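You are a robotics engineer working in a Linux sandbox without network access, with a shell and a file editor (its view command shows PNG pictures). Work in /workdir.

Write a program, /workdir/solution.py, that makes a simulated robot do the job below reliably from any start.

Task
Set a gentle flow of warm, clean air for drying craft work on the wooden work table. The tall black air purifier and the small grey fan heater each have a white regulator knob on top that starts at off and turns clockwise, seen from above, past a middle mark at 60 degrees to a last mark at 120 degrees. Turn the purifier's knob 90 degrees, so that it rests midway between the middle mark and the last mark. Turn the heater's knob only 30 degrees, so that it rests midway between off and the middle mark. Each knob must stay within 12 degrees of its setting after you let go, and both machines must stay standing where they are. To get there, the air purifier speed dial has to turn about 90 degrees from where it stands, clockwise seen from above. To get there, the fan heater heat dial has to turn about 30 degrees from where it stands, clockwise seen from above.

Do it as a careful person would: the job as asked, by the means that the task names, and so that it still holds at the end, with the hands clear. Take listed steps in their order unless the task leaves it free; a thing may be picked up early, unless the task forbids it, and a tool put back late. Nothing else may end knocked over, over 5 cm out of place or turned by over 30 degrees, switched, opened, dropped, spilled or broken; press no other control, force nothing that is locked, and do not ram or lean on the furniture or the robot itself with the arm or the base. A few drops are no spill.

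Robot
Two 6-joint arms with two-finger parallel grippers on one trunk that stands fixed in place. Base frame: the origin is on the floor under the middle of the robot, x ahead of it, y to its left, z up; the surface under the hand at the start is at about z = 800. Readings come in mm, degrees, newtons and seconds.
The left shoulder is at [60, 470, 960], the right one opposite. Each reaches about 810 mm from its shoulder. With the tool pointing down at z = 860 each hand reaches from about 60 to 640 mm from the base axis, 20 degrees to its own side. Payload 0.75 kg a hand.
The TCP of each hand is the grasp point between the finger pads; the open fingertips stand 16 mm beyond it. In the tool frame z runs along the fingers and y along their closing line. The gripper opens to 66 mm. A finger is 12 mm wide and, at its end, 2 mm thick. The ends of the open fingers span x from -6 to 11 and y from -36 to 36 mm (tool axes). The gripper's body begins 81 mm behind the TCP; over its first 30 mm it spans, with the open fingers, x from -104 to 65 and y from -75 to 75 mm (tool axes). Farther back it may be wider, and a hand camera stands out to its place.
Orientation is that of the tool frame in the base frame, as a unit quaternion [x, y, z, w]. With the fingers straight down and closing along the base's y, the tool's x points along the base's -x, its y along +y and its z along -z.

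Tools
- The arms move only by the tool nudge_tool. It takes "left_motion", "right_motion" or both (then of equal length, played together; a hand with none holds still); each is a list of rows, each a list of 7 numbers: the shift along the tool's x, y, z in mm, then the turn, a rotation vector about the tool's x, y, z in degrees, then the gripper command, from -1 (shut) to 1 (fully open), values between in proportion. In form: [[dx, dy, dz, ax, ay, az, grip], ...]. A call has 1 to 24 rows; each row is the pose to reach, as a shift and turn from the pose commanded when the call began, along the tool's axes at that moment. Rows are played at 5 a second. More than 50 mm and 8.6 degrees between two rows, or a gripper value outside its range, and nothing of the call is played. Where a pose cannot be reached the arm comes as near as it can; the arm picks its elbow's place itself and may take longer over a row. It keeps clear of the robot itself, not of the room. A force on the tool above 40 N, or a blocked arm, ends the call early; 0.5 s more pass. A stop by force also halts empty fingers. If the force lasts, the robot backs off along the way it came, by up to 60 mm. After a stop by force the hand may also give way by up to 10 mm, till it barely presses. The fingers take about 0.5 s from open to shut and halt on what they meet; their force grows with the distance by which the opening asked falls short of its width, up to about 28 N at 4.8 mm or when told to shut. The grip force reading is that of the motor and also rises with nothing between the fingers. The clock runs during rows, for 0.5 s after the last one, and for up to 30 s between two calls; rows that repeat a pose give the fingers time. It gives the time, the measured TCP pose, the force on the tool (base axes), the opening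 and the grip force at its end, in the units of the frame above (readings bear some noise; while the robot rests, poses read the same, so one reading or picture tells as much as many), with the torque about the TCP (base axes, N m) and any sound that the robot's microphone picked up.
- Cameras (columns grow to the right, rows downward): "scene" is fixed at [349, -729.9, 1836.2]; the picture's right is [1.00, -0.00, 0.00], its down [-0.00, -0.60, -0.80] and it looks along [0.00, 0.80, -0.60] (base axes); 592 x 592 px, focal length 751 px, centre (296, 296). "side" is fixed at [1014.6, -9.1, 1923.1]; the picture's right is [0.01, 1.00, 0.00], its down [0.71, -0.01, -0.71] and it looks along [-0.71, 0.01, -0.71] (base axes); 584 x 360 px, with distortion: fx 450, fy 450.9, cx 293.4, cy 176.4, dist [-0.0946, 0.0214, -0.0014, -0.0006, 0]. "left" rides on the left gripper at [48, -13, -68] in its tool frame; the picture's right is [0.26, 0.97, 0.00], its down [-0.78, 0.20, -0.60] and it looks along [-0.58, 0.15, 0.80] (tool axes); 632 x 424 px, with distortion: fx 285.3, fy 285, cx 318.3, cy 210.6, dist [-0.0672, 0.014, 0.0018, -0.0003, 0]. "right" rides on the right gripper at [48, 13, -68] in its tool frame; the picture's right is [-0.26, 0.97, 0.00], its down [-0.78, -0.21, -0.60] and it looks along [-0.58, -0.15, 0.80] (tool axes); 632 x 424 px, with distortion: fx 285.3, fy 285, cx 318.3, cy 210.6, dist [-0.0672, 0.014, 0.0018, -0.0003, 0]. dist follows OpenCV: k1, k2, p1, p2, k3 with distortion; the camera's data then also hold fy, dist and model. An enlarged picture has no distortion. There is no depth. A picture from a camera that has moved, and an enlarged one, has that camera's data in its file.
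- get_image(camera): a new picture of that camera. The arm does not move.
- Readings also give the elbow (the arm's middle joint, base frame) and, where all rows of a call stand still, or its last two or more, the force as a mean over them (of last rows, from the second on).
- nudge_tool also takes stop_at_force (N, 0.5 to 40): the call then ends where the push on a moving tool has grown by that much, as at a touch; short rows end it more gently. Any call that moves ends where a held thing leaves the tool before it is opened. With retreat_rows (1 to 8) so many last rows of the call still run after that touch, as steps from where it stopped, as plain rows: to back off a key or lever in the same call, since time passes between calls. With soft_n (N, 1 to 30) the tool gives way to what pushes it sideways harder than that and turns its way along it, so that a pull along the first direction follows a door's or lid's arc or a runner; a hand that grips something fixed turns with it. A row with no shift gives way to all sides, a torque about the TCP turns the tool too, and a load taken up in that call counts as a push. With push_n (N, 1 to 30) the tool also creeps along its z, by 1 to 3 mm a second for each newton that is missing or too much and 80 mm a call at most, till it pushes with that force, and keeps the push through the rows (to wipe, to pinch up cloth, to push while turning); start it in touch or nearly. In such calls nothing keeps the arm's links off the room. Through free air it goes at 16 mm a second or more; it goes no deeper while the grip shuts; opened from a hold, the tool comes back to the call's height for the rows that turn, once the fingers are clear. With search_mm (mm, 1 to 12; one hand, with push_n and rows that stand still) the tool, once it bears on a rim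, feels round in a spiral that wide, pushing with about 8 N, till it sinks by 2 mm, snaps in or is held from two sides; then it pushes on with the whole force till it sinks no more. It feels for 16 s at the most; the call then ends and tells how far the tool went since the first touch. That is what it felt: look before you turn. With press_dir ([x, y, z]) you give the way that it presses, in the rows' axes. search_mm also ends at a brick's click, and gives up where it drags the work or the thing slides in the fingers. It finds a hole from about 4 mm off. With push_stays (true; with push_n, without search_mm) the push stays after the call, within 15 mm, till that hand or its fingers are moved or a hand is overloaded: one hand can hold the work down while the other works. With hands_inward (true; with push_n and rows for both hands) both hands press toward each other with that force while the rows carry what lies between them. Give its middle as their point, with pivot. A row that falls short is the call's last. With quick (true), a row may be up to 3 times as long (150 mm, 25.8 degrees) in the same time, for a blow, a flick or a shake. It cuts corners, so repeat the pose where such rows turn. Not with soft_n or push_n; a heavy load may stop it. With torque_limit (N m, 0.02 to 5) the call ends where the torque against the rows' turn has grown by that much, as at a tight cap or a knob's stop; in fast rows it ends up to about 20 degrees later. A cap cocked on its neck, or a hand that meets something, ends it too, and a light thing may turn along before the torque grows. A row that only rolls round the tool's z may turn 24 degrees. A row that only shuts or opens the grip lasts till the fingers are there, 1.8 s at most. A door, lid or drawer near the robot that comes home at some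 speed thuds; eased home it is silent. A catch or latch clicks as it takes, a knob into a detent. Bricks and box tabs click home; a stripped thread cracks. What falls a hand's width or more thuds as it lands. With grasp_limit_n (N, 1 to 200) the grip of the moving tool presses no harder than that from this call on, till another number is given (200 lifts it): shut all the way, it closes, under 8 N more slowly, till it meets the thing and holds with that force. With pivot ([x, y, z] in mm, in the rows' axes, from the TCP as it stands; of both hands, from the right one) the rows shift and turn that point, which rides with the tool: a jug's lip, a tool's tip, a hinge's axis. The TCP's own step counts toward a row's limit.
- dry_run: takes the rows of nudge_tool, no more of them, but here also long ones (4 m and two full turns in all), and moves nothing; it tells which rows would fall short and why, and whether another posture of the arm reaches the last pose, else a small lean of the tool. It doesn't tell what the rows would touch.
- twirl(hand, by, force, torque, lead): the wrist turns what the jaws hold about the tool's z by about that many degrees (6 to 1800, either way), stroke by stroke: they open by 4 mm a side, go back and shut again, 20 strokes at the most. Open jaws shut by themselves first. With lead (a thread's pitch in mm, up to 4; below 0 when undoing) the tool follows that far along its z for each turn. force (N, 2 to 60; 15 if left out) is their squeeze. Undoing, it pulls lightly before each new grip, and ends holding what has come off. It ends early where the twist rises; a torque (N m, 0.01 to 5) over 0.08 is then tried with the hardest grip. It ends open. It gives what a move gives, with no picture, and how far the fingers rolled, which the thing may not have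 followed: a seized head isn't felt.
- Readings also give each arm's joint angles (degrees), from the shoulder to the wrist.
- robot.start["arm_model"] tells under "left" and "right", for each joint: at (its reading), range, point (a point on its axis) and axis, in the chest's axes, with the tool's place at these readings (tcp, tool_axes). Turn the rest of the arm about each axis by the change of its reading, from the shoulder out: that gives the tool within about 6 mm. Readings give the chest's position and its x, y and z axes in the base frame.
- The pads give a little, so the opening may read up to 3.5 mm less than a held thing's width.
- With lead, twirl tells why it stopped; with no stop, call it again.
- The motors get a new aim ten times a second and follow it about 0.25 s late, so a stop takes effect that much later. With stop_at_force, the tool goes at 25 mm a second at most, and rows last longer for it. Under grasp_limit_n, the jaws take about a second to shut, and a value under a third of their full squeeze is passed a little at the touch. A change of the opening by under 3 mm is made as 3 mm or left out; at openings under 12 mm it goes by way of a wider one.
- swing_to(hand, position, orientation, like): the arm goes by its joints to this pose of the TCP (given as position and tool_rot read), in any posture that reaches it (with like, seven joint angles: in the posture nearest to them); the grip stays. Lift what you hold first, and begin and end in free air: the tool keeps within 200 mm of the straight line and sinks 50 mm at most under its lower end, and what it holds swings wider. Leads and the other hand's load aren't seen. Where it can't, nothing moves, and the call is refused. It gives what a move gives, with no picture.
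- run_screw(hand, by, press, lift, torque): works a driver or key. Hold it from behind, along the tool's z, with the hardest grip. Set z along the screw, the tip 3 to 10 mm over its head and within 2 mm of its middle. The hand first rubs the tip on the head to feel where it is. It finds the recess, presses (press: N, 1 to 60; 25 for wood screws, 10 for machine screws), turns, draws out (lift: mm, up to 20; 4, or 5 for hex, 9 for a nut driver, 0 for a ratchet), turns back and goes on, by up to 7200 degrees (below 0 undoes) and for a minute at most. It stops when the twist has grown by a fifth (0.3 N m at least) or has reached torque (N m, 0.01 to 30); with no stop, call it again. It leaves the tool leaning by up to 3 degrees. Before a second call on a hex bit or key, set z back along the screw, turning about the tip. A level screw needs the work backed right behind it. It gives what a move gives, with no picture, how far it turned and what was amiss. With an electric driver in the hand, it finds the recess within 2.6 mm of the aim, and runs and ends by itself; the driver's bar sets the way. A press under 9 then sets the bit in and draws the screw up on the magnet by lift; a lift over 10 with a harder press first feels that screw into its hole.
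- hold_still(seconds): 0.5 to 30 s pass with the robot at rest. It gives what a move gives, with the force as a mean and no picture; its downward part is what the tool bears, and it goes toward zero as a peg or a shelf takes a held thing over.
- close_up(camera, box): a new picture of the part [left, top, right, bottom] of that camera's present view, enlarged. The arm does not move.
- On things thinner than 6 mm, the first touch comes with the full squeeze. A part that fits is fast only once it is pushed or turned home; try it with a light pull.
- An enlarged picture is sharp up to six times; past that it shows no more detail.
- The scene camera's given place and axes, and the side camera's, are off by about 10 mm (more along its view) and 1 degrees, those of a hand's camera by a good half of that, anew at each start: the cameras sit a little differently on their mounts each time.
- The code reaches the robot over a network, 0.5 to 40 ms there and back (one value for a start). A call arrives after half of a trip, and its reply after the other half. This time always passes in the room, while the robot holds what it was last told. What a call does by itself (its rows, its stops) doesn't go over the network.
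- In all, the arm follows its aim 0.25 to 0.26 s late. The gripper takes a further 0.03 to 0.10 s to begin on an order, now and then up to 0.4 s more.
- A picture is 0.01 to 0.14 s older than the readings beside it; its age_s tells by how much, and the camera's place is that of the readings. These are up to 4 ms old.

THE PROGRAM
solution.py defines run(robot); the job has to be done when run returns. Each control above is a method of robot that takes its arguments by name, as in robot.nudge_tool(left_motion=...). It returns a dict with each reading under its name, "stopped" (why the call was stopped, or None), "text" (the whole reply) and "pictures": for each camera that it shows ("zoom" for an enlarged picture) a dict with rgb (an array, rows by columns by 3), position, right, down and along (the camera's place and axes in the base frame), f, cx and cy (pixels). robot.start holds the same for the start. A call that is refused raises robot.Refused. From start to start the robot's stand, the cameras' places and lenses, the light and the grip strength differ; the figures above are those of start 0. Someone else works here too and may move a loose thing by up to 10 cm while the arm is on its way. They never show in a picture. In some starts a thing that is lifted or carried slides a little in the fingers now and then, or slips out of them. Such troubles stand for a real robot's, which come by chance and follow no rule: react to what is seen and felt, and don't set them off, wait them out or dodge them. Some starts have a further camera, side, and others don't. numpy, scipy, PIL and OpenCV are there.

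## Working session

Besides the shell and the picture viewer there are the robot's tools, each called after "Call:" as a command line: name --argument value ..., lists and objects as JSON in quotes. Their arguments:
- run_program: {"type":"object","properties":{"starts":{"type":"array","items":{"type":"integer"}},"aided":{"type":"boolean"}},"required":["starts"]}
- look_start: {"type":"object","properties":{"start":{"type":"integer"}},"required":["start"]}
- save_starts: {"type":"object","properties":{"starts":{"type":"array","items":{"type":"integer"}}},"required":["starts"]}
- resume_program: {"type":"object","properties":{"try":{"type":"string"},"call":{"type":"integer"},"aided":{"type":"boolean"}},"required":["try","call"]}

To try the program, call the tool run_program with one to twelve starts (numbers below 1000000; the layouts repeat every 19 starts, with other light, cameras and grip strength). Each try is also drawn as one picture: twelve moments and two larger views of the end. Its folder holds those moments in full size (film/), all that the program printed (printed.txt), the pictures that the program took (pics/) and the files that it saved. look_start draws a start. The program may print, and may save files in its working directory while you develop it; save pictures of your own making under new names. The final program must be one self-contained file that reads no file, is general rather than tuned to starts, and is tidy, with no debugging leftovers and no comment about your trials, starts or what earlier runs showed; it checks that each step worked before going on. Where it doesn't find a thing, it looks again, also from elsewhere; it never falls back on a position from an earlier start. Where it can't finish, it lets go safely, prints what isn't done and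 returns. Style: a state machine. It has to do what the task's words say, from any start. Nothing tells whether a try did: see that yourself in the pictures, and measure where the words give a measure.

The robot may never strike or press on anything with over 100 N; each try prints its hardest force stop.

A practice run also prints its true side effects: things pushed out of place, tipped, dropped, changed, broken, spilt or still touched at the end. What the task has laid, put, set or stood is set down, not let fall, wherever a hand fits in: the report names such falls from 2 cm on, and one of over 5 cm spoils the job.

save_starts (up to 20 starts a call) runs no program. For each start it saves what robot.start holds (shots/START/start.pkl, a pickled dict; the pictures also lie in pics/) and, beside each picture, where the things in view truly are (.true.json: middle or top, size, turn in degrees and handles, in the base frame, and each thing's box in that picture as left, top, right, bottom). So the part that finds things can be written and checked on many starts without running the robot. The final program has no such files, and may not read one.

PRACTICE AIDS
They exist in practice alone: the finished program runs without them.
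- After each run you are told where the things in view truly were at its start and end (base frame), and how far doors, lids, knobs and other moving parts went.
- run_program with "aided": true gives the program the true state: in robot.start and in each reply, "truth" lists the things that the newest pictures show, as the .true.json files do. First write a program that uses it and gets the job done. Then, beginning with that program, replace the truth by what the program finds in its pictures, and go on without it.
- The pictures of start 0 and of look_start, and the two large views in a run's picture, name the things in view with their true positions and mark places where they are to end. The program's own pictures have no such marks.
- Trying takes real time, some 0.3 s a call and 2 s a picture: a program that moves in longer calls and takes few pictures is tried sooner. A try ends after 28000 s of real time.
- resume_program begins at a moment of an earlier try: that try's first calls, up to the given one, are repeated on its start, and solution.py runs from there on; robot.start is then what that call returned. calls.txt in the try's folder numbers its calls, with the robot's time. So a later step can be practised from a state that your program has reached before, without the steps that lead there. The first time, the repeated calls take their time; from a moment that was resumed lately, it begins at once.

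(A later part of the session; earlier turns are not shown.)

View /workdir/work/m_scene_0.png

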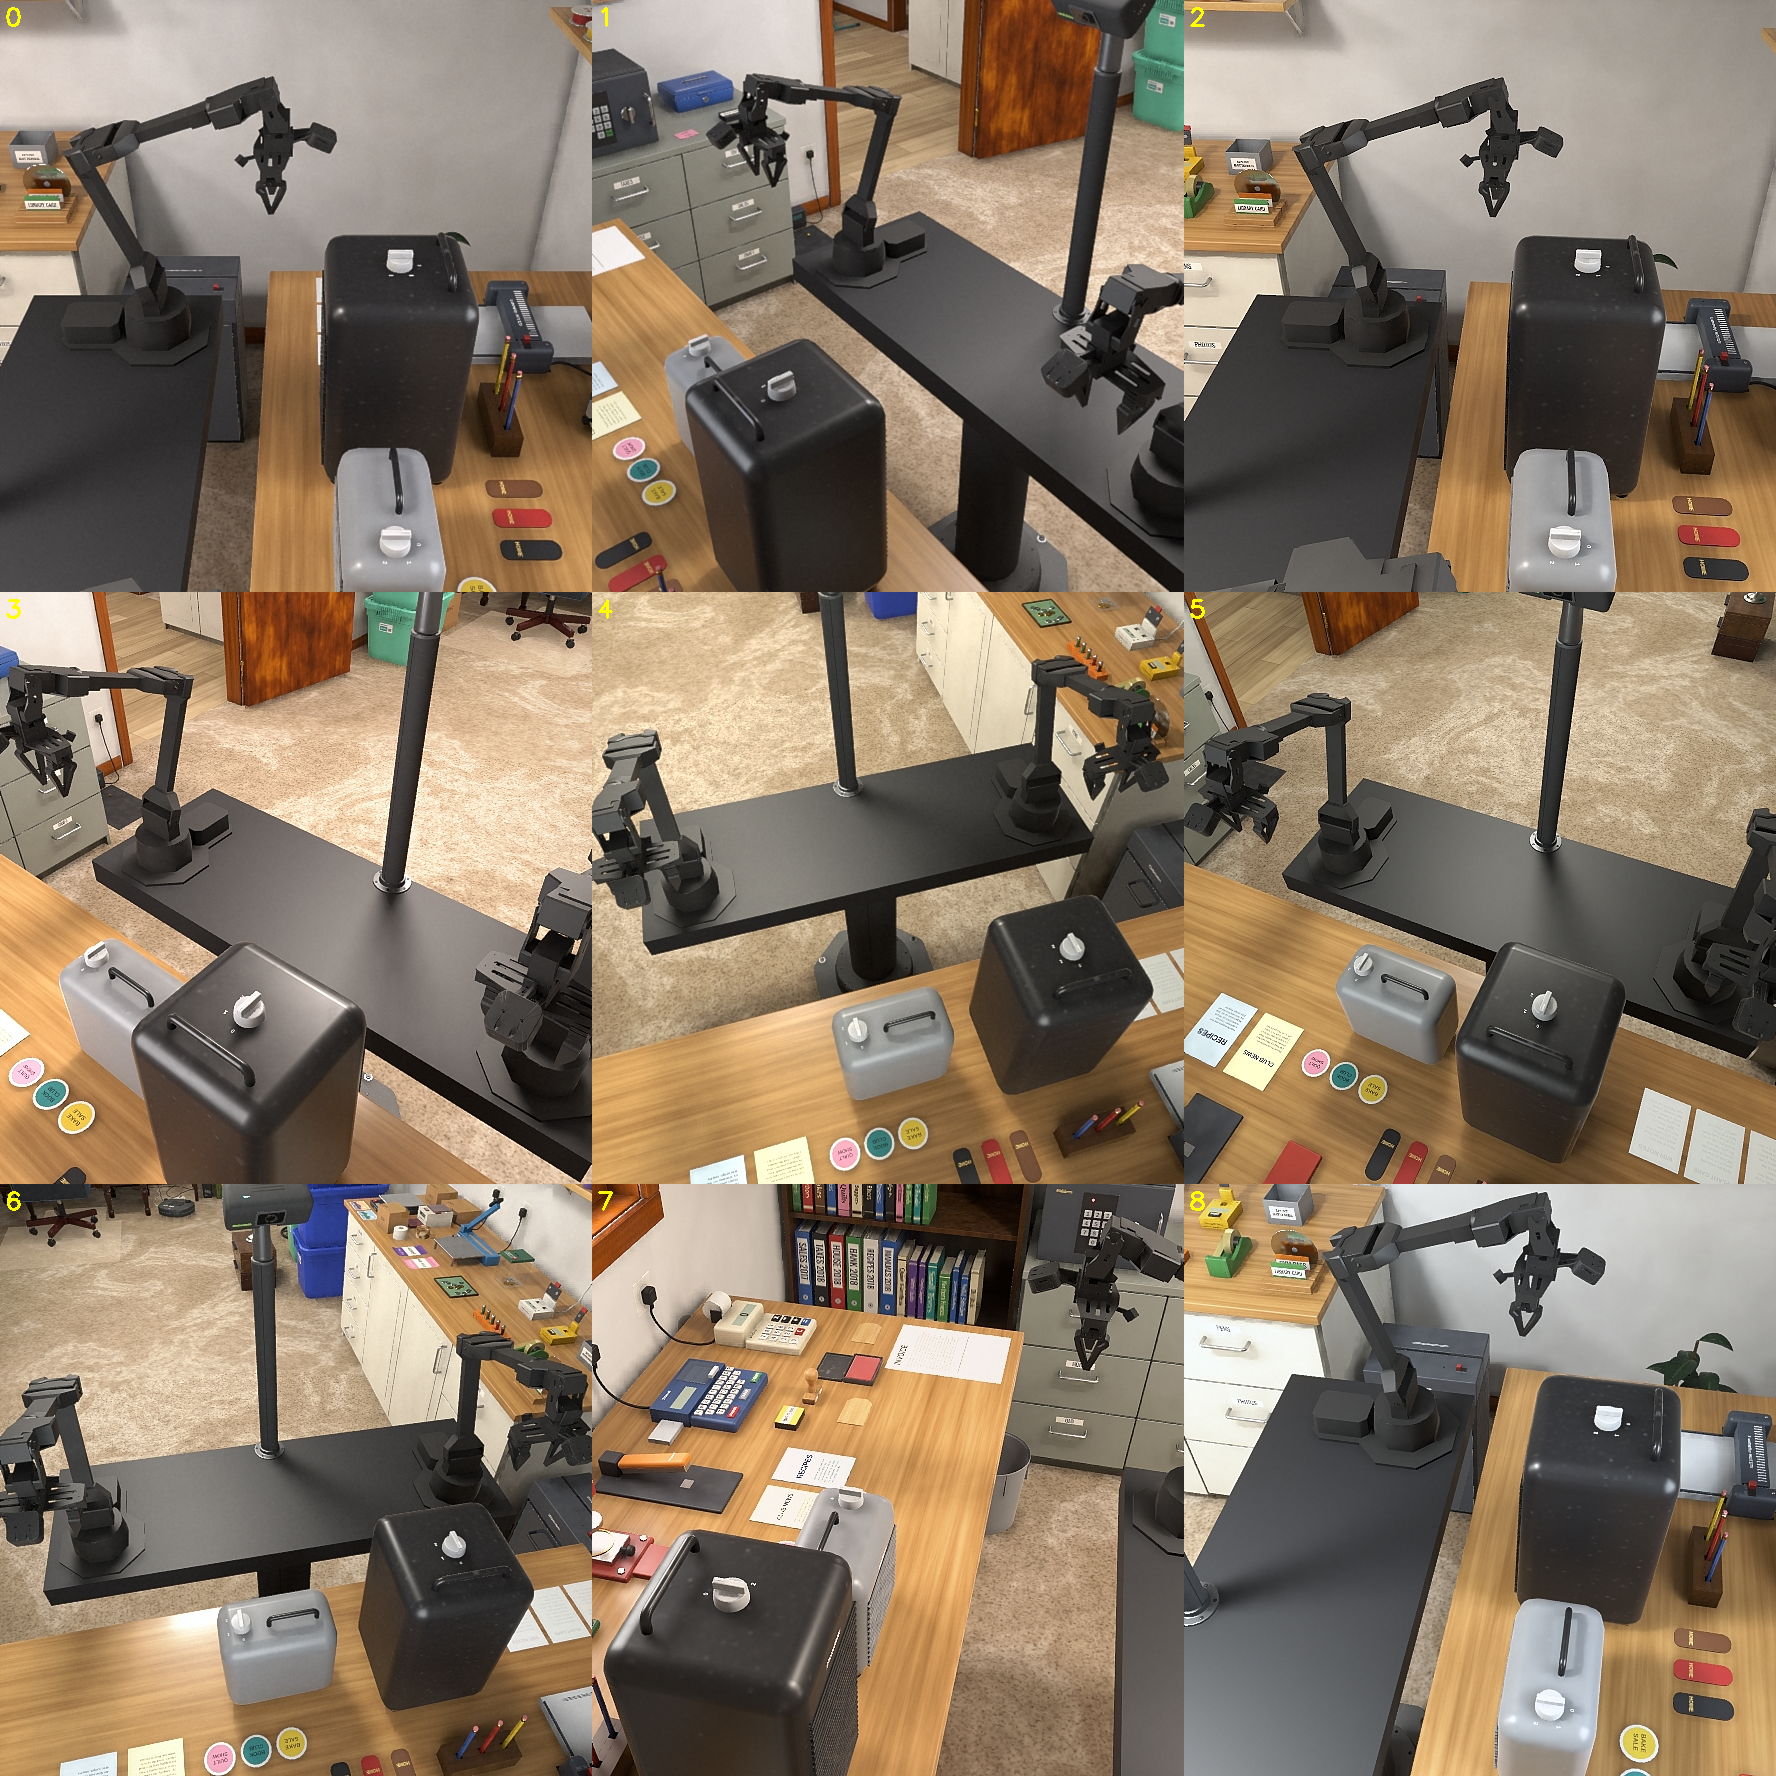

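View /workdir/work/m_scene_1.png

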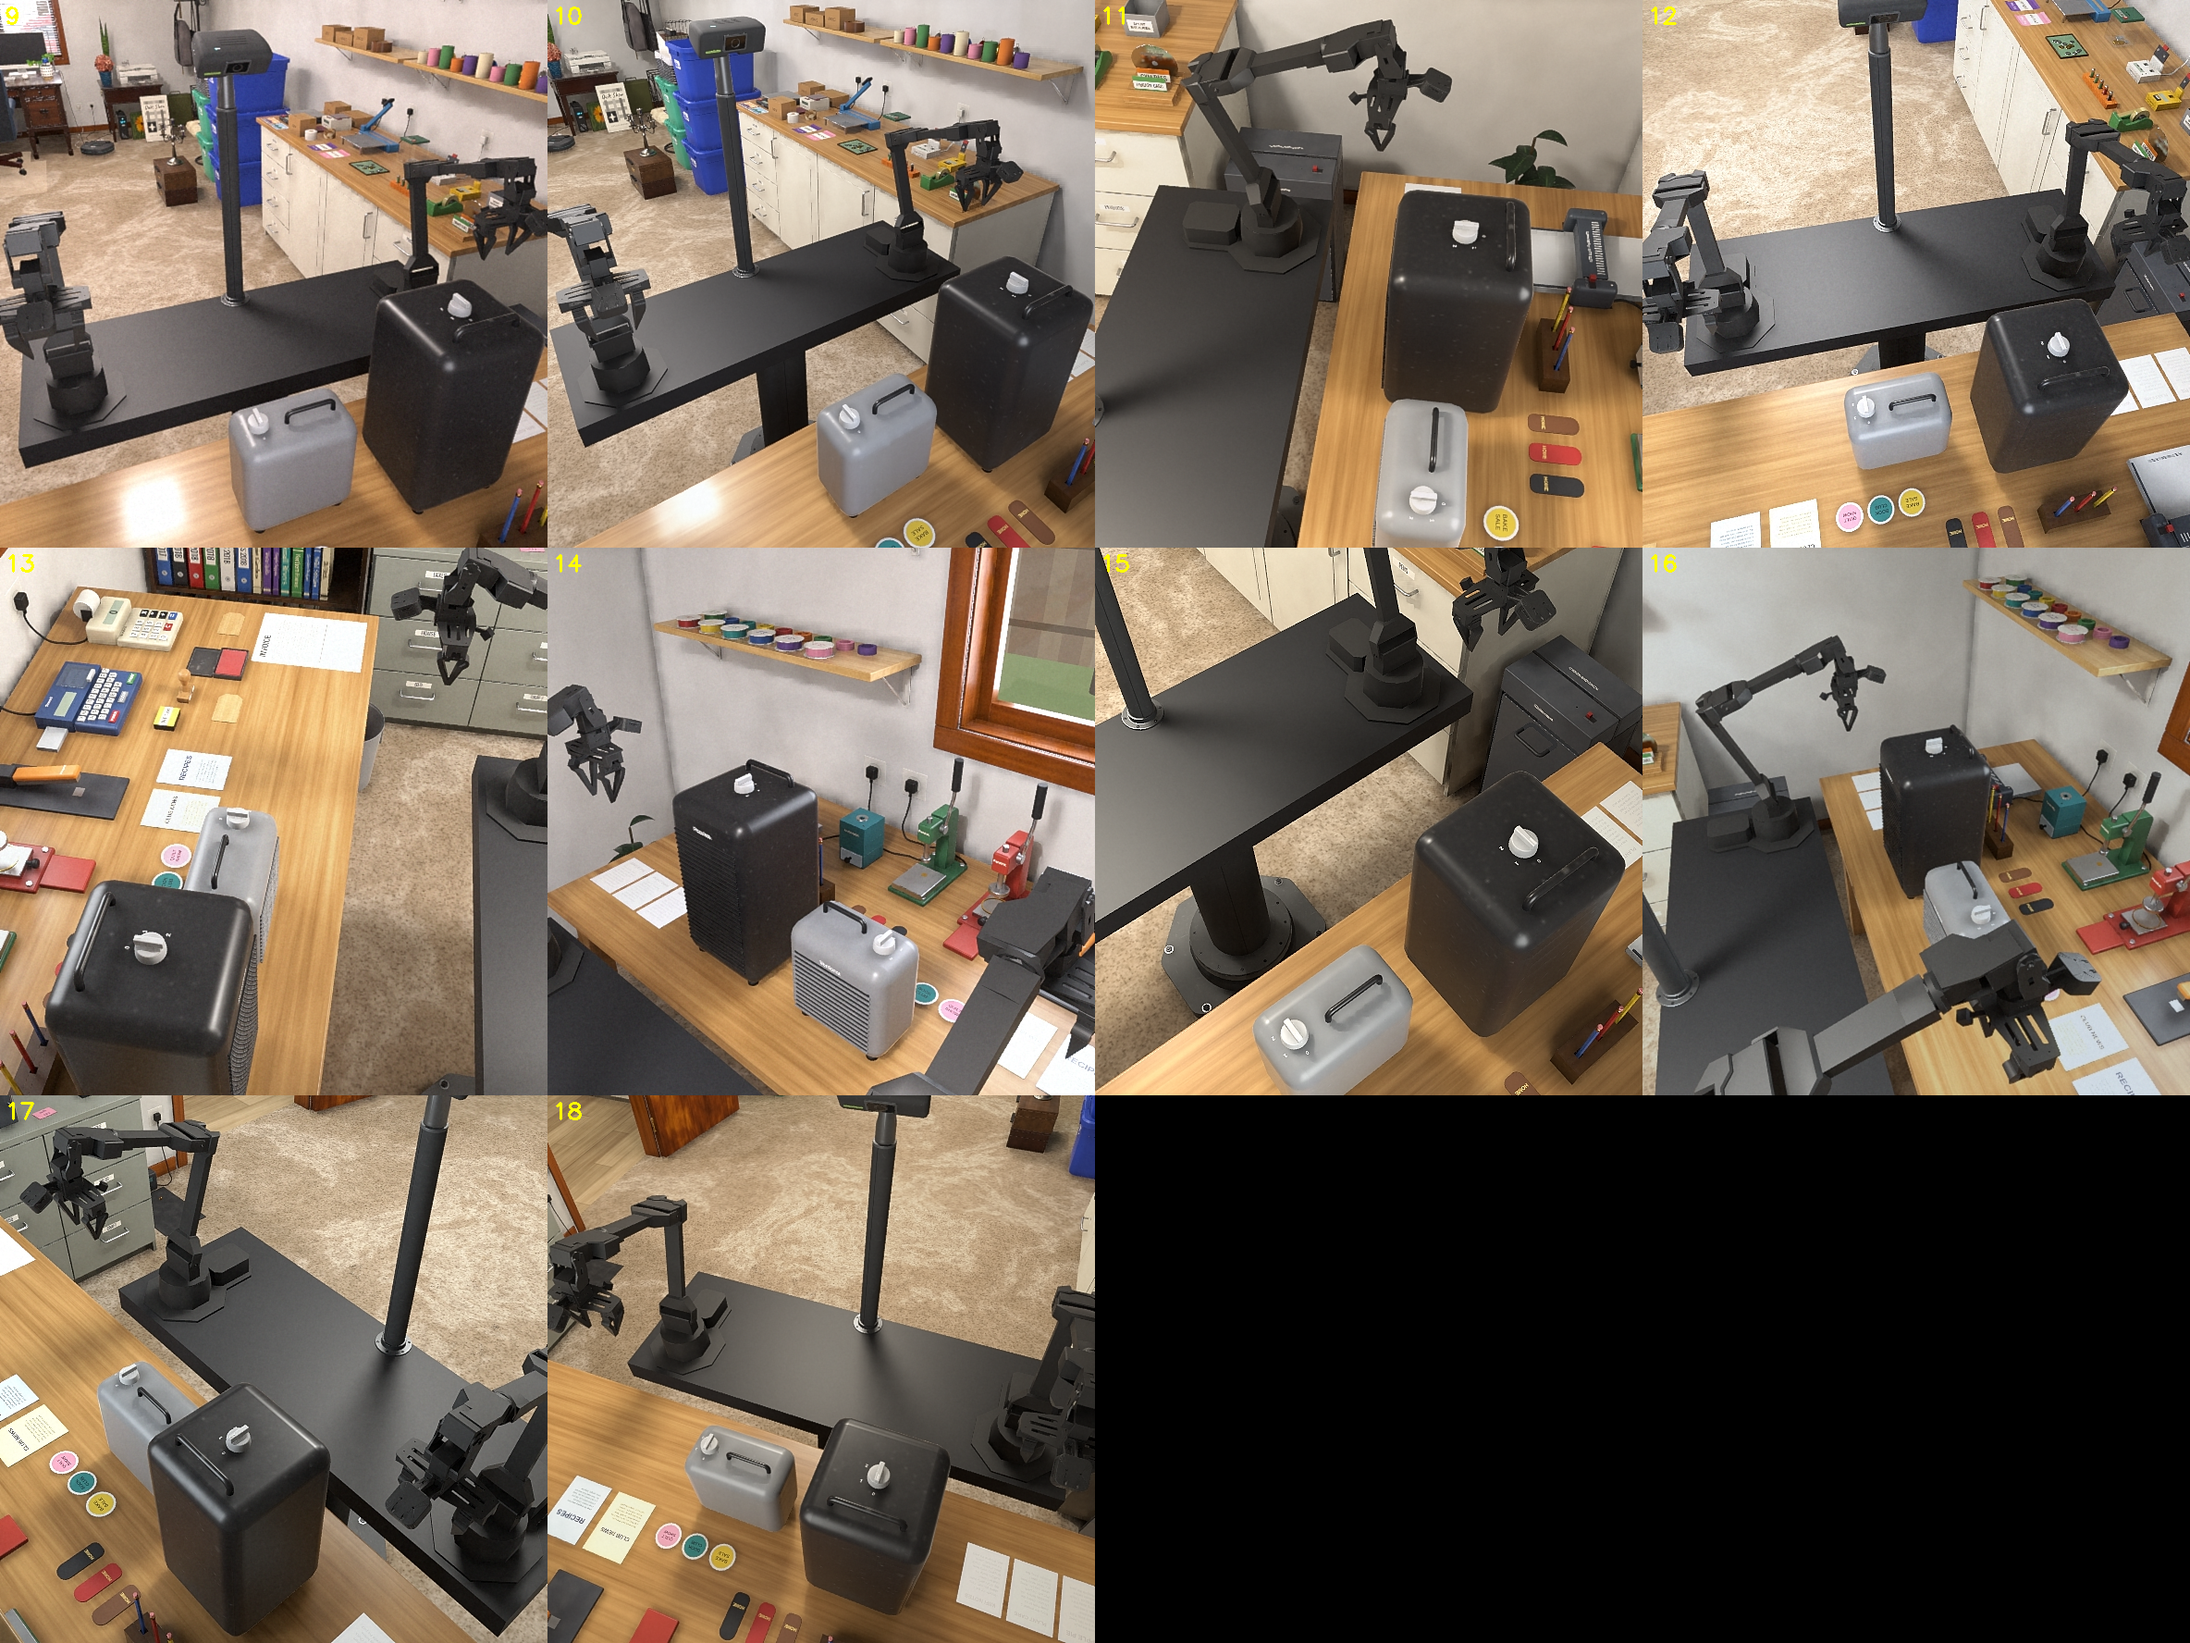

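View /workdir/work/m_side_0.png

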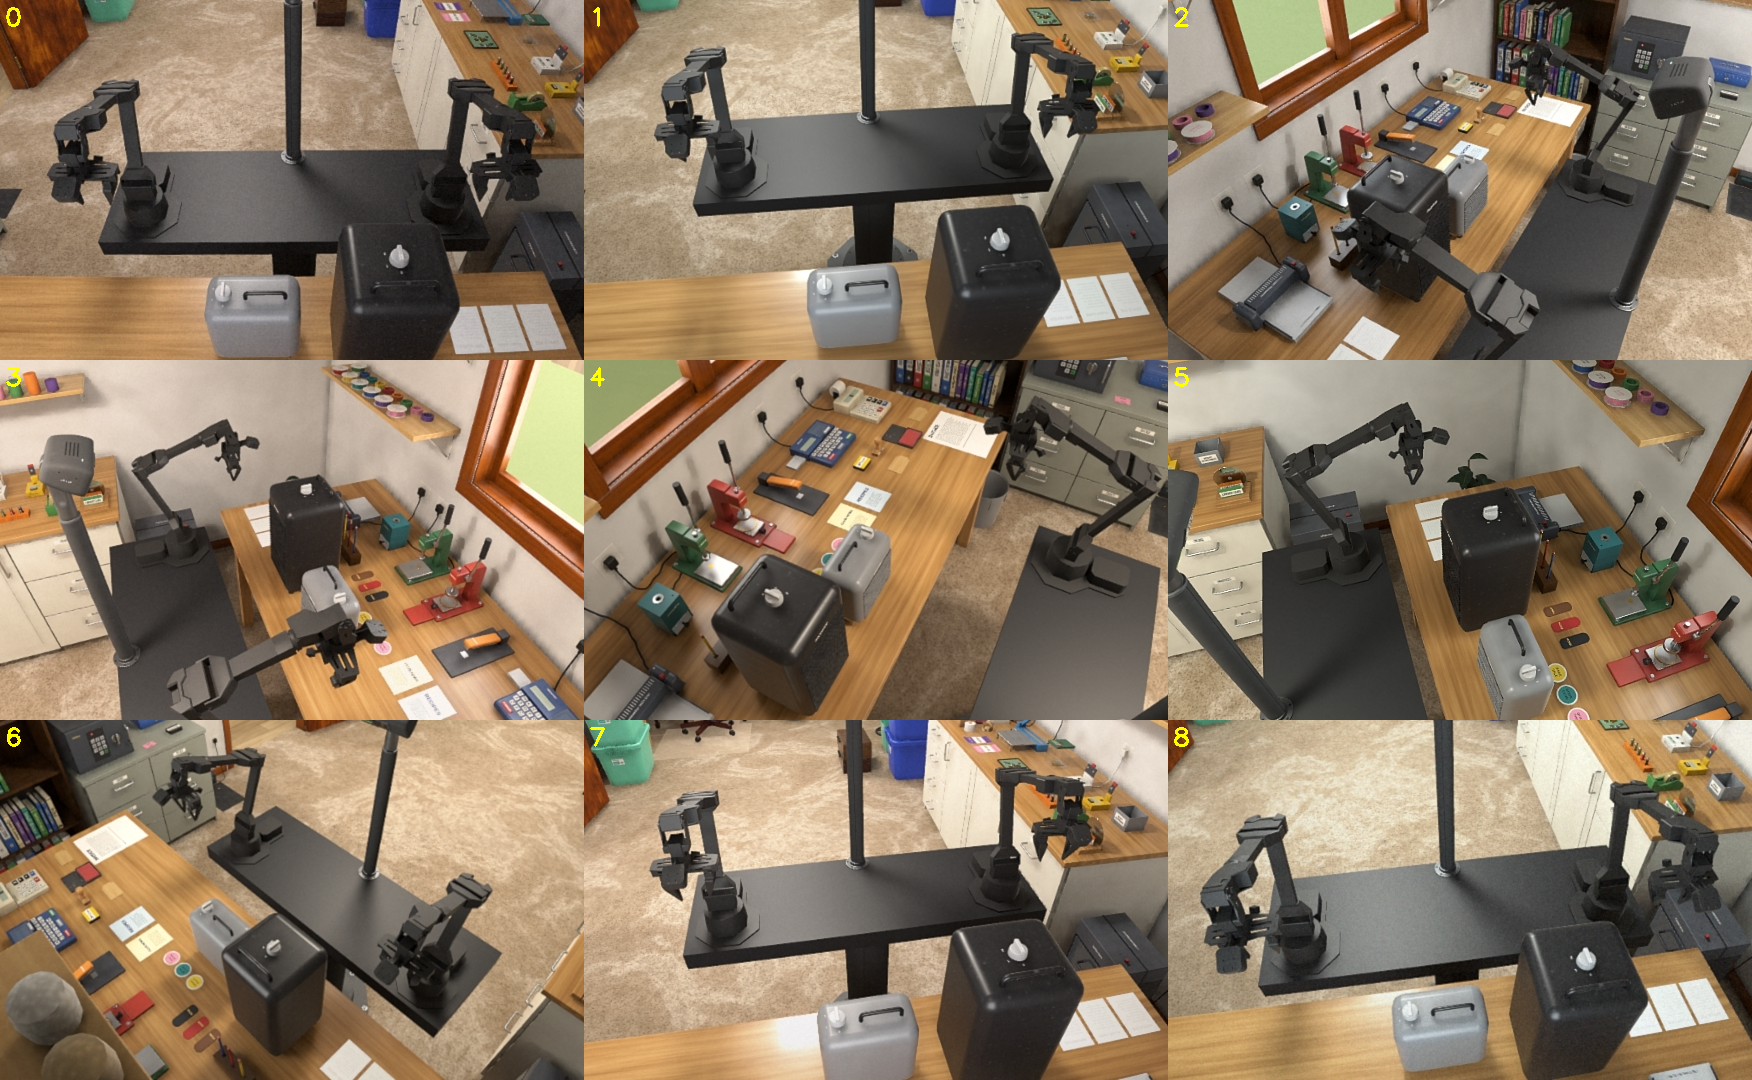

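```bash
cd /workdir; python3 -c "
import pickle,numpy as np,json,glob
np.set_printoptions(precision=3,suppress=True,linewidth=200)
for i in range(19):
    s=pickle.load(open(f'shots/{i}/start.pkl','rb'))
    for c in ['side','left','right']:
        p=s['pictures'][c]
        print(i,c,p['position'],p['along'],p['f'],p['cx'],p['cy'],p.get('dist'),p.get('model'),p['rgb'].shape)
"
```

```text
0 side [1014.6   -9.1 1923.1] [-0.709  0.008 -0.706] 450.0 293.4 176.4 [-0.095  0.021 -0.001 -0.001  0.   ] radial (360, 584, 3)
0 left [ 253.2  456.2 1226.5] [ 0.572  0.153 -0.806] 285.3 318.3 210.6 [-0.067  0.014  0.002 -0.     0.   ] radial (424, 632, 3)
0 right [ 254.3 -457.8 1226.4] [ 0.572 -0.154 -0.806] 285.3 318.3 210.6 [-0.067  0.014  0.002 -0.     0.   ] radial (424, 632, 3)
1 side [1140.9  -92.2 1942.9] [-0.686  0.064 -0.725] 450.0 293.4 176.4 [-0.095  0.021 -0.001 -0.001  0.   ] radial (360, 584, 3)
1 left [ 252.8  457.3 1226.6] [ 0.572  0.154 -0.805] 285.3 318.3 210.6 [-0.067  0.014  0.002 -0.     0.   ] radial (424, 632, 3)
1 right [ 254.1 -458.1 1226. ] [ 0.571 -0.153 -0.807] 285.3 318.3 210.6 [-0.067  0.014  0.002 -0.     0.   ] radial (424, 632, 3)
2 side [-157.3  940.3 1984.2] [ 0.365 -0.677 -0.639] 450.0 293.4 176.4 [-0.095  0.021 -0.001 -0.001  0.   ] radial (360, 584, 3)
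2 left [ 254.   457.  1226.6] [ 0.571  0.153 -0.807] 285.3 318.3 210.6 [-0.067  0.014  0.002 -0.     0.   ] radial (424, 632, 3)
2 right [ 253.3 -456.  1226.3] [ 0.572 -0.152 -0.806] 285.3 318.3 210.6 [-0.067  0.014  0.002 -0.     0.   ] radial (424, 632, 3)
3 side [   5.4 -962.7 2023.1] [ 0.268  0.724 -0.635] 429.1 293.4 176.4 [-0.095  0.021 -0.001 -0.001  0.   ] radial (360, 584, 3)
3 left [ 252.9  458.  1226.4] [ 0.573  0.153 -0.805] 285.3 318.3 210.6 [-0.067  0.014  0.002 -0.     0.   ] radial (424, 632, 3)
3 right [ 251.6 -457.3 1226.2] [ 0.574 -0.154 -0.805] 285.3 318.3 210.6 [-0.067  0.014  0.002 -0.     0.   ] radial (424, 632, 3)
4 side [ 236.   540.3 2015.5] [ 0.281 -0.567 -0.774] 450.0 293.4 176.4 [-0.095  0.021 -0.001 -0.001  0.   ] radial (360, 584, 3)
4 left [ 254.1  457.6 1226.3] [ 0.571  0.155 -0.806] 285.3 318.3 210.6 [-0.067  0.014  0.002 -0.     0.   ] radial (424, 632, 3)
4 right [ 253.2 -456.3 1226.3] [ 0.573 -0.153 -0.805] 285.3 318.3 210.6 [-0.067  0.014  0.002 -0.     0.   ] radial (424, 632, 3)
5 side [ 138.7 -555.9 1985.4] [ 0.201  0.647 -0.736] 437.2 293.4 176.4 [-0.095  0.021 -0.001 -0.001  0.   ] radial (360, 584, 3)
5 left [ 253.3  458.9 1226.3] [ 0.571  0.152 -0.806] 285.3 318.3 210.6 [-0.067  0.014  0.002 -0.     0.   ] radial (424, 632, 3)
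5 right [ 252.  -456.9 1226.2] [ 0.572 -0.151 -0.806] 285.3 318.3 210.6 [-0.067  0.014  0.002 -0.     0.   ] radial (424, 632, 3)
6 side [ 927.2  710.5 2162.1] [-0.467 -0.473 -0.747] 450.0 293.4 176.4 [-0.095  0.021 -0.001 -0.001  0.   ] radial (360, 584, 3)
6 left [ 251.8  457.9 1226.1] [ 0.573  0.152 -0.806] 285.3 318.3 210.6 [-0.067  0.014  0.002 -0.     0.   ] radial (424, 632, 3)
6 right [ 252.  -458.6 1226.5] [ 0.572 -0.15  -0.806] 285.3 318.3 210.6 [-0.067  0.014  0.002 -0.     0.   ] radial (424, 632, 3)
7 side [1198.6 -180.5 1859.1] [-0.753  0.131 -0.645] 450.0 293.4 176.4 [-0.095  0.021 -0.001 -0.001  0.   ] radial (360, 584, 3)
7 left [ 253.2  458.5 1226.3] [ 0.57   0.155 -0.806] 285.3 318.3 210.6 [-0.067  0.014  0.002 -0.     0.   ] radial (424, 632, 3)
7 right [ 251.5 -457.  1226.3] [ 0.574 -0.152 -0.805] 285.3 318.3 210.6 [-0.067  0.014  0.002 -0.     0.   ] radial (424, 632, 3)
8 side [ 900.8 -117.1 1963.8] [-0.65   0.103 -0.752] 450.0 293.4 176.4 [-0.095  0.021 -0.001 -0.001  0.   ] radial (360, 584, 3)
8 left [ 254.2  458.1 1226.2] [ 0.57   0.156 -0.807] 285.3 318.3 210.6 [-0.067  0.014  0.002 -0.     0.   ] radial (424, 632, 3)
8 right [ 253.1 -456.4 1225.4] [ 0.572 -0.153 -0.806] 285.3 318.3 210.6 [-0.067  0.014  0.002 -0.     0.   ] radial (424, 632, 3)
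9 side [1002.7  206.7 1900.7] [-0.711 -0.172 -0.682] 450.0 293.4 176.4 [-0.095  0.021 -0.001 -0.001  0.   ] radial (360, 584, 3)
9 left [ 254.9  457.3 1225.6] [ 0.572  0.153 -0.806] 285.3 318.3 210.6 [-0.067  0.014  0.002 -0.     0.   ] radial (424, 632, 3)
9 right [ 254.  -455.7 1226.3] [ 0.573 -0.152 -0.806] 285.3 318.3 210.6 [-0.067  0.014  0.002 -0.     0.   ] radial (424, 632, 3)
10 side [1037.    64.4 2034.5] [-0.578 -0.044 -0.815] 450.0 293.4 176.4 [-0.095  0.021 -0.001 -0.001  0.   ] radial (360, 584, 3)
10 left [ 253.4  458.6 1226.3] [ 0.572  0.154 -0.806] 285.3 318.3 210.6 [-0.067  0.014  0.002 -0.     0.   ] radial (424, 632, 3)
10 right [ 252.  -456.7 1226.2] [ 0.572 -0.15  -0.806] 285.3 318.3 210.6 [-0.067  0.014  0.002 -0.     0.   ] radial (424, 632, 3)
11 side [ 848.2 -156.4 2000.5] [-0.599  0.138 -0.788] 450.0 293.4 176.4 [-0.095  0.021 -0.001 -0.001  0.   ] radial (360, 584, 3)
11 left [ 252.   457.2 1226.7] [ 0.573  0.153 -0.805] 285.3 318.3 210.6 [-0.067  0.014  0.002 -0.     0.   ] radial (424, 632, 3)
11 right [ 252.5 -459.1 1226.4] [ 0.574 -0.149 -0.805] 285.3 318.3 210.6 [-0.067  0.014  0.002 -0.     0.   ] radial (424, 632, 3)
12 side [-187.4 -661.7 2210.9] [ 0.439  0.484 -0.757] 445.9 293.4 176.4 [-0.095  0.021 -0.001 -0.001  0.   ] radial (360, 584, 3)
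12 left [ 254.2  456.4 1226.4] [ 0.571  0.154 -0.806] 285.3 318.3 210.6 [-0.067  0.014  0.002 -0.     0.   ] radial (424, 632, 3)
12 right [ 254.6 -456.2 1226.4] [ 0.573 -0.149 -0.806] 285.3 318.3 210.6 [-0.067  0.014  0.002 -0.     0.   ] radial (424, 632, 3)
13 side [ 974.6  247.6 2041. ] [-0.517 -0.163 -0.84 ] 450.0 293.4 176.4 [-0.095  0.021 -0.001 -0.001  0.   ] radial (360, 584, 3)
13 left [ 252.4  458.3 1226.1] [ 0.571  0.152 -0.807] 285.3 318.3 210.6 [-0.067  0.014  0.002 -0.     0.   ] radial (424, 632, 3)
13 right [ 251.9 -458.  1226. ] [ 0.57  -0.155 -0.807] 285.3 318.3 210.6 [-0.067  0.014  0.002 -0.     0.   ] radial (424, 632, 3)
14 side [ 898.6 -545.  1724.4] [-0.681  0.511 -0.524] 443.9 293.4 176.4 [-0.095  0.021 -0.001 -0.001  0.   ] radial (360, 584, 3)
14 left [ 252.8  458.6 1226.2] [ 0.572  0.152 -0.806] 285.3 318.3 210.6 [-0.067  0.014  0.002 -0.     0.   ] radial (424, 632, 3)
14 right [ 251.6 -457.7 1226.2] [ 0.572 -0.149 -0.807] 285.3 318.3 210.6 [-0.067  0.014  0.002 -0.     0.   ] radial (424, 632, 3)
15 side [ 287.5  787.8 1766.5] [ 0.244 -0.825 -0.51 ] 450.0 293.4 176.4 [-0.095  0.021 -0.001 -0.001  0.   ] radial (360, 584, 3)
15 left [ 254.   457.4 1226.1] [ 0.57   0.153 -0.807] 285.3 318.3 210.6 [-0.067  0.014  0.002 -0.     0.   ] radial (424, 632, 3)
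15 right [ 253.3 -455.7 1226. ] [ 0.572 -0.149 -0.807] 285.3 318.3 210.6 [-0.067  0.014  0.002 -0.     0.   ] radial (424, 632, 3)
16 side [ 529.9  717.7 1800.6] [-0.231 -0.645 -0.728] 429.1 293.4 176.4 [-0.095  0.021 -0.001 -0.001  0.   ] radial (360, 584, 3)
16 left [ 254.   458.6 1226.3] [ 0.571  0.153 -0.806] 285.3 318.3 210.6 [-0.067  0.014  0.002 -0.     0.   ] radial (424, 632, 3)
16 right [ 252.7 -456.2 1226. ] [ 0.572 -0.152 -0.806] 285.3 318.3 210.6 [-0.067  0.014  0.002 -0.     0.   ] radial (424, 632, 3)
17 side [ 974.1 -188.2 1879.8] [-0.726  0.164 -0.668] 450.0 293.4 176.4 [-0.095  0.021 -0.001 -0.001  0.   ] radial (360, 584, 3)
17 left [ 254.4  457.9 1226.5] [ 0.573  0.153 -0.805] 285.3 318.3 210.6 [-0.067  0.014  0.002 -0.     0.   ] radial (424, 632, 3)
17 right [ 254.  -455.8 1226.5] [ 0.572 -0.152 -0.806] 285.3 318.3 210.6 [-0.067  0.014  0.002 -0.     0.   ] radial (424, 632, 3)
18 side [-222.9  486.2 1840.8] [ 0.621 -0.548 -0.561] 450.0 293.4 176.4 [-0.095  0.021 -0.001 -0.001  0.   ] radial (360, 584, 3)
18 left [ 253.   456.3 1226.6] [ 0.573  0.153 -0.805] 285.3 318.3 210.6 [-0.067  0.014  0.002 -0.     0.   ] radial (424, 632, 3)
18 right [ 255.  -457.9 1226. ] [ 0.571 -0.153 -0.807] 285.3 318.3 210.6 [-0.067  0.014  0.002 -0.     0.   ] radial (424, 632, 3)
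```

```bash
cd /workdir; cat > work/lib0.py <<'E'
import numpy as np, cv2, pickle, time
from scipy.spatial.transform import Rotation as Rot
np.set_printoptions(precision=2,suppress=True,linewidth=200)
def frame(az,lean,roll=0):
    # tool z leans by `lean` from straight down toward azimuth az
    R0=np.diag([-1.,1,-1])
    return Rot.from_euler('z',az,degrees=True).as_matrix()@Rot.from_euler('y',-lean,degrees=True).as_matrix()@R0@Rot.from_euler('z',roll,degrees=True).as_matrix()
class Arm:
    def __init__(s,robot,side):
        s.r=robot;s.side=side;s.take(robot.start);s.cp=s.p.copy();s.cR=s.R.copy();s.grip=1.
        s.log=[]
    def take(s,o):
        s.o=o;s.p=np.array(o[s.side+'_position']);s.R=Rot.from_quat(o[s.side+'_tool_rot']).as_matrix()
    def rep(s,tag=''):
        o=s.o;k=s.side
        e=Rot.from_matrix(s.R@s.cR.T).as_rotvec(degrees=True)
        print(f"{tag} t={o['t']:.1f} p={s.p} dp={s.p-s.cp} dR={e} F={o[k+'_ft_force']} T={o[k+'_wrist_torque']} w={o[k+'_grip_width']} gf={o[k+'_grip_force']} q={o[k+'_joint angles']} stop={o['stopped']}")
    def play(s,poses,grips=None,**kw):
        for i in range(0,len(poses),24):
            ch=poses[i:i+24]
            rows=[[*map(float,s.cR.T@(p-s.cp)),*map(float,Rot.from_matrix(s.cR.T@R).as_rotvec(degrees=True)),float(s.grip if grips is None else grips[i+j])] for j,(p,R) in enumerate(ch)]
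            o=s.r.nudge_tool(**{s.side+'_motion':rows},**kw)
            s.take(o);s.cp,s.cR=ch[-1][0].copy(),ch[-1][1].copy();s.grip=rows[-1][6]
            if o['stopped']:
                print('STOP',o['stopped']);s.cp,s.cR=s.p.copy(),s.R.copy();break
        return o
    def line(s,p,R=None,step=30,astep=7,hold=1,**kw):
        p=np.array(p,float);R=s.cR if R is None else R
        rv=Rot.from_matrix(s.cR.T@R).as_rotvec()
        n=max(1,int(np.ceil(max(np.linalg.norm(p-s.cp)/step,np.degrees(np.linalg.norm(rv))/astep))))
        poses=[(s.cp+(p-s.cp)*k/n,s.cR@Rot.from_rotvec(rv*k/n).as_matrix()) for k in range(1,n+1)]
        return s.play(poses+[poses[-1]]*hold,**kw)
    def setgrip(s,g,n=4,**kw):
        s.grip=g
        return s.play([(s.cp,s.cR)]*n,**kw)
def project(pic,P):
    P=np.atleast_2d(P)-pic['position']
    x=P@pic['right']/(P@pic['along']);y=P@pic['down']/(P@pic['along'])
    if pic.get('dist') is not None:
        k1,k2,p1,p2,k3=pic['dist'];r2=x*x+y*y;g=1+k1*r2+k2*r2*r2+k3*r2**3
        x,y=x*g+2*p1*x*y+p2*(r2+2*x*x),y*g+p1*(r2+2*y*y)+2*p2*x*y
    return np.stack([pic['f']*x+pic['cx'],pic.get('fy',pic['f'])*y+pic['cy']],1)
def things(o):
    t=o.get('truth')
    return t
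E
cat > work/e1.py <<'E'
def run(robot):
    st=robot.start
    print(type(st['truth']),st['truth'])
    T=st['truth']
    if isinstance(T,dict): T=[x for v in T.values() for x in (v['things'] if isinstance(v,dict) else v)]
    K={('p' if 'purifier' in t['name'] else 'h'):np.array(t['centre']) for t in T if 'dial' in t['name']}
    out=[]
    for k in 'ph':
        for cam in ['scene','side']:
            u,v=project(st['pictures'][cam],K[k])[0]
            h,w=st['pictures'][cam]['rgb'].shape[:2]
            u=np.clip(u,50,w-50);v=np.clip(v,50,h-50)
            o=robot.close_up(camera=cam,box=[int(u-50),int(v-50),int(u+50),int(v+50)])
            print({a:(b if a!='rgb' else b.shape) for a,b in o['pictures']['zoom'].items()});out.append(o)
    print(o['text'])
    for k,side,lean in (('p','left',50),('h','right',30)):
        a=Arm(robot,side)
        sh=np.array([60,470 if side=='left' else -470,960.])
        d=K[k]-sh;az=np.degrees(np.arctan2(d[1],d[0]))
        R=frame(az,lean)
        o=a.line(a.cp+[0,0,120],frame(0,30));a.rep('up')
        print(o['text'],list(o['pictures']))
        for back in (120,70,35):
            o=a.line(K[k]+[0,0,10]-R[:,2]*back,R);a.rep(f'back{back}')
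            o=robot.get_image(camera=side);out.append(o)
        print(o['text'],o.get('truth'))
        u,v=project(o['pictures'][side],K[k])[0]
        o=robot.close_up(camera=side,box=[int(u-120),int(v-120),int(u+120),int(v+120)]);out.append(o)
        print({a:(b if a!='rgb' else b.shape) for a,b in o['pictures']['zoom'].items()})
        o=robot.get_image(camera='scene');out.append(o)
    pickle.dump(out,open('e1.pkl','wb'))
E
cat work/lib0.py work/e1.py > solution.py
python3 - <<'E'
import numpy as np
for nm,K,sh in [('pur',(x,200,1208),(60,470,960)) for x in (450,500,650)]+[('heat',(x,-165,1038),(60,-470,960)) for x in (420,470,620)]:
    d=np.array(K)-sh;r=np.hypot(*d[:2]);h=d[2]
    s=f'{nm} {K[0]} az={np.degrees(np.arctan2(d[1],d[0])):.0f} r={r:.0f}: '
    for th in (0,10,20,30,40,50,55,60,65,70,80):
        t=np.radians(th)
        ph=np.radians(np.arange(0,181))
        w=np.sqrt(r*r+h*h+200**2-400*r*np.sin(t)*np.cos(ph)+400*h*np.cos(t))
        ok=np.where(w<=598)[0]
        s+=f' {th}:{"±"+str(ok.max()) if len(ok) else "-"}'
    print(s)
E
```

```text
pur 450 az=-35 r=474:  0:- 10:- 20:±16 30:±54 40:±68 50:±77 55:±80 60:±83 65:±86 70:±89 80:±94
pur 500 az=-32 r=516:  0:- 10:- 20:- 30:±21 40:±49 50:±62 55:±66 60:±70 65:±73 70:±76 80:±82
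pur 650 az=-25 r=649:  0:- 10:- 20:- 30:- 40:- 50:- 55:- 60:±17 65:±28 70:±35 80:±44
heat 420 az=40 r=472:  0:±180 10:±180 20:±157 30:±130 40:±122 50:±118 55:±117 60:±116 65:±116 70:±116 80:±116
heat 470 az=37 r=511:  0:±180 10:±123 20:±107 30:±103 40:±101 50:±101 55:±101 60:±101 65:±101 70:±101 80:±102
heat 620 az=29 r=638:  0:- 10:- 20:- 30:±16 40:±43 50:±53 55:±57 60:±59 65:±62 70:±63 80:±66
```

Call:
run_program --starts '[0]' --aided true

```text
start 0: the program ran to its end; ended at 14 s after 22 calls; force stops 0; side effects: none; picture: runs/002_start0/film.png
truly, at the start (base frame, mm): air purifier speed dial middle [500.0, 200.0, 1204.0], turned to 0.0 degrees (shut 0.0, open 120.0); fan heater heat dial middle [470.0, -165.0, 1034.0], turned to 0.0 degrees (shut 0.0, open 120.0); air purifier middle [500.0, 200.0, 1011.0], turned -90.0 degrees; laminating pouch middle [456.0, 460.0, 800.0], turned -90.0 degrees; laminating pouch middle [456.0, 565.0, 800.0], turned -90.0 degrees; laminating pouch middle [456.0, 670.0, 800.0], turned -90.0 degrees
truly, at the end (base frame, mm): air purifier speed dial middle [500.0, 200.0, 1204.0], turned to 0.0 degrees (shut 0.0, open 120.0); fan heater heat dial middle [470.0, -165.0, 1034.0], turned to 0.0 degrees (shut 0.0, open 120.0); fan heater middle [470.0, -100.0, 926.0], turned -90.0 degrees; air purifier middle [500.0, 200.0, 1011.0], turned -90.0 degrees; badge blank middle [616.0, -100.0, 803.0], turned -90.0 degrees; badge blank middle [616.0, -240.0, 803.0], turned -90.0 degrees; booklet middle [636.0, -360.0, 802.0], turned -90.0 degrees; leather key fob middle [716.0, -20.0, 802.0], turned -90.0 degrees; pencil middle [716.0, 195.0, 895.0], turned 90.0 degrees; pencil middle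 [716.0, 240.0, 895.0], turned 90.0 degrees; pencil middle [716.0, 285.0, 895.0], turned 90.0 degrees; leather key fob middle [716.0, 40.0, 802.0], turned -90.0 degrees
truly, parts that move: air purifier speed dial turns from 0 (shut) to 120 (open) degrees: 0 at the start, 0 to 0 on the way, 0 at the end; fan heater heat dial turns from 0 (shut) to 120 (open) degrees: 0 at the start, 0 to 0 on the way, 0 at the end
0.01  3.08] dR=[-0.06 -0.43  0.1 ] F=[-0.3, 1.7, 7.5] T=[-0.3, 0.22, -0.02] w=66.0 gf=0.0 q=[36.9, 3.0, 0.0, 82.4, -0.4, 64.3, 0.1] stop=None
back35 t=13.5 p=[ 454.6 -175.6 1077.4] dp=[-1.36 -0.15  3.09] dR=[-0.06 -0.43  0.1 ] F=[0.9, 2.8, 6.1] T=[-0.31, 0.27, -0.04] w=66.0 gf=0.0 q=[36.9, 6.3, 0.0, 84.1, -0.4, 59.5, 0.1] stop=None
taken [{'name': 'air purifier speed dial', 'centre': [500.0, 200.0, 1204.0], 'handles': [[500.0, 200.0, 1203.0]], 'moves': 'turns', 'axis': [0.0, 0.0, -1.0], 'pivot': [500.0, 200.0, 1193.0], 'now': 0.0, 'shut_open': [0.0, 120.0]}, {'name': 'fan heater heat dial', 'centre': [470.0, -165.0, 1034.0], 'handles': [[470.0, -165.0, 1033.0]], 'moves': 'turns', 'axis': [0.0, 0.0, -1.0], 'pivot': [470.0, -165.0, 1023.0], 'now': 0.0, 'shut_open': [0.0, 120.0]}, {'name': 'fan heater', 'centre': [470.0, -100.0, 926.0], 'size': [220.0, 130.0, 252.0], 'yaw': -90.0, 'tilt': 0, 'foot_top_z': [800.0, 1052.0], 'handles': [[480.0, -70.0, 1045.0]]}, {'name': 'air purifier', 'centre': [500.0, 200.0, 1011.0], 'size': [220.0, 220.0, 422.0], 'yaw': -90.0, 'tilt': 0, 'foot_top_z': [800.0, 1222.0], 'handles': [[568.0, 200.0, 1214.0]]}, {'name': 'badge blank', 'centre': [616.0, -100.0, 803.0], 'size': [52.0, 52.0, 6.0], 'yaw': -90.0, 'tilt': 0, 'foot_top_z': [800.0, 806.0]}, {'name': 'badge blank', 'centre': [616.0, -240.0, 803.0], 'size': [52.0, 52.0, 6.0],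 'yaw': -90.0, 'tilt': 0, 'foot_top_z': [800.0, 806.0]}, {'name': 'booklet', 'centre': [636.0, -360.0, 802.0], 'size': [105.0, 148.0, 4.0], 'yaw': -90.0, 'tilt': 0, 'foot_top_z': [800.0, 804.0]}, {'name': 'leather key fob', 'centre': [716.0, -20.0, 802.0], 'size': [36.0, 96.0, 4.0], 'yaw': -90.0, 'tilt': 0, 'foot_top_z': [800.0, 803.0]}, {'name': 'pencil', 'centre': [716.0, 195.0, 895.0], 'size': [8.0, 7.0, 175.0], 'yaw': 90.0, 'tilt': 0, 'foot_top_z': [808.0, 983.0]}, {'name': 'pencil', 'centre': [716.0, 240.0, 895.0], 'size': [8.0, 7.0, 175.0], 'yaw': 90.0, 'tilt': 0, 'foot_top_z': [808.0, 983.0]}, {'name': 'pencil', 'centre': [716.0, 285.0, 895.0], 'size': [8.0, 7.0, 175.0], 'yaw': 90.0, 'tilt': 0, 'foot_top_z': [808.0, 983.0]}, {'name': 'leather key fob', 'centre': [716.0, 40.0, 802.0], 'size': [36.0, 96.0, 4.0], 'yaw': -90.0, 'tilt': 0, 'foot_top_z': [800.0, 803.0]}]
{'position': array([ 387.9, -211. , 1111.6]), 'right': array([-0.4 ,  0.91,  0.12]), 'down': array([0.42, 0.06, 0.91]), 'along': array([ 0.82,  0.42, -0.4 ]), 'f': 479.7, 'cx': 319.8, 'cy': 356.0, 'age_s': 0.037, 'rgb': (421, 632, 3)}
```

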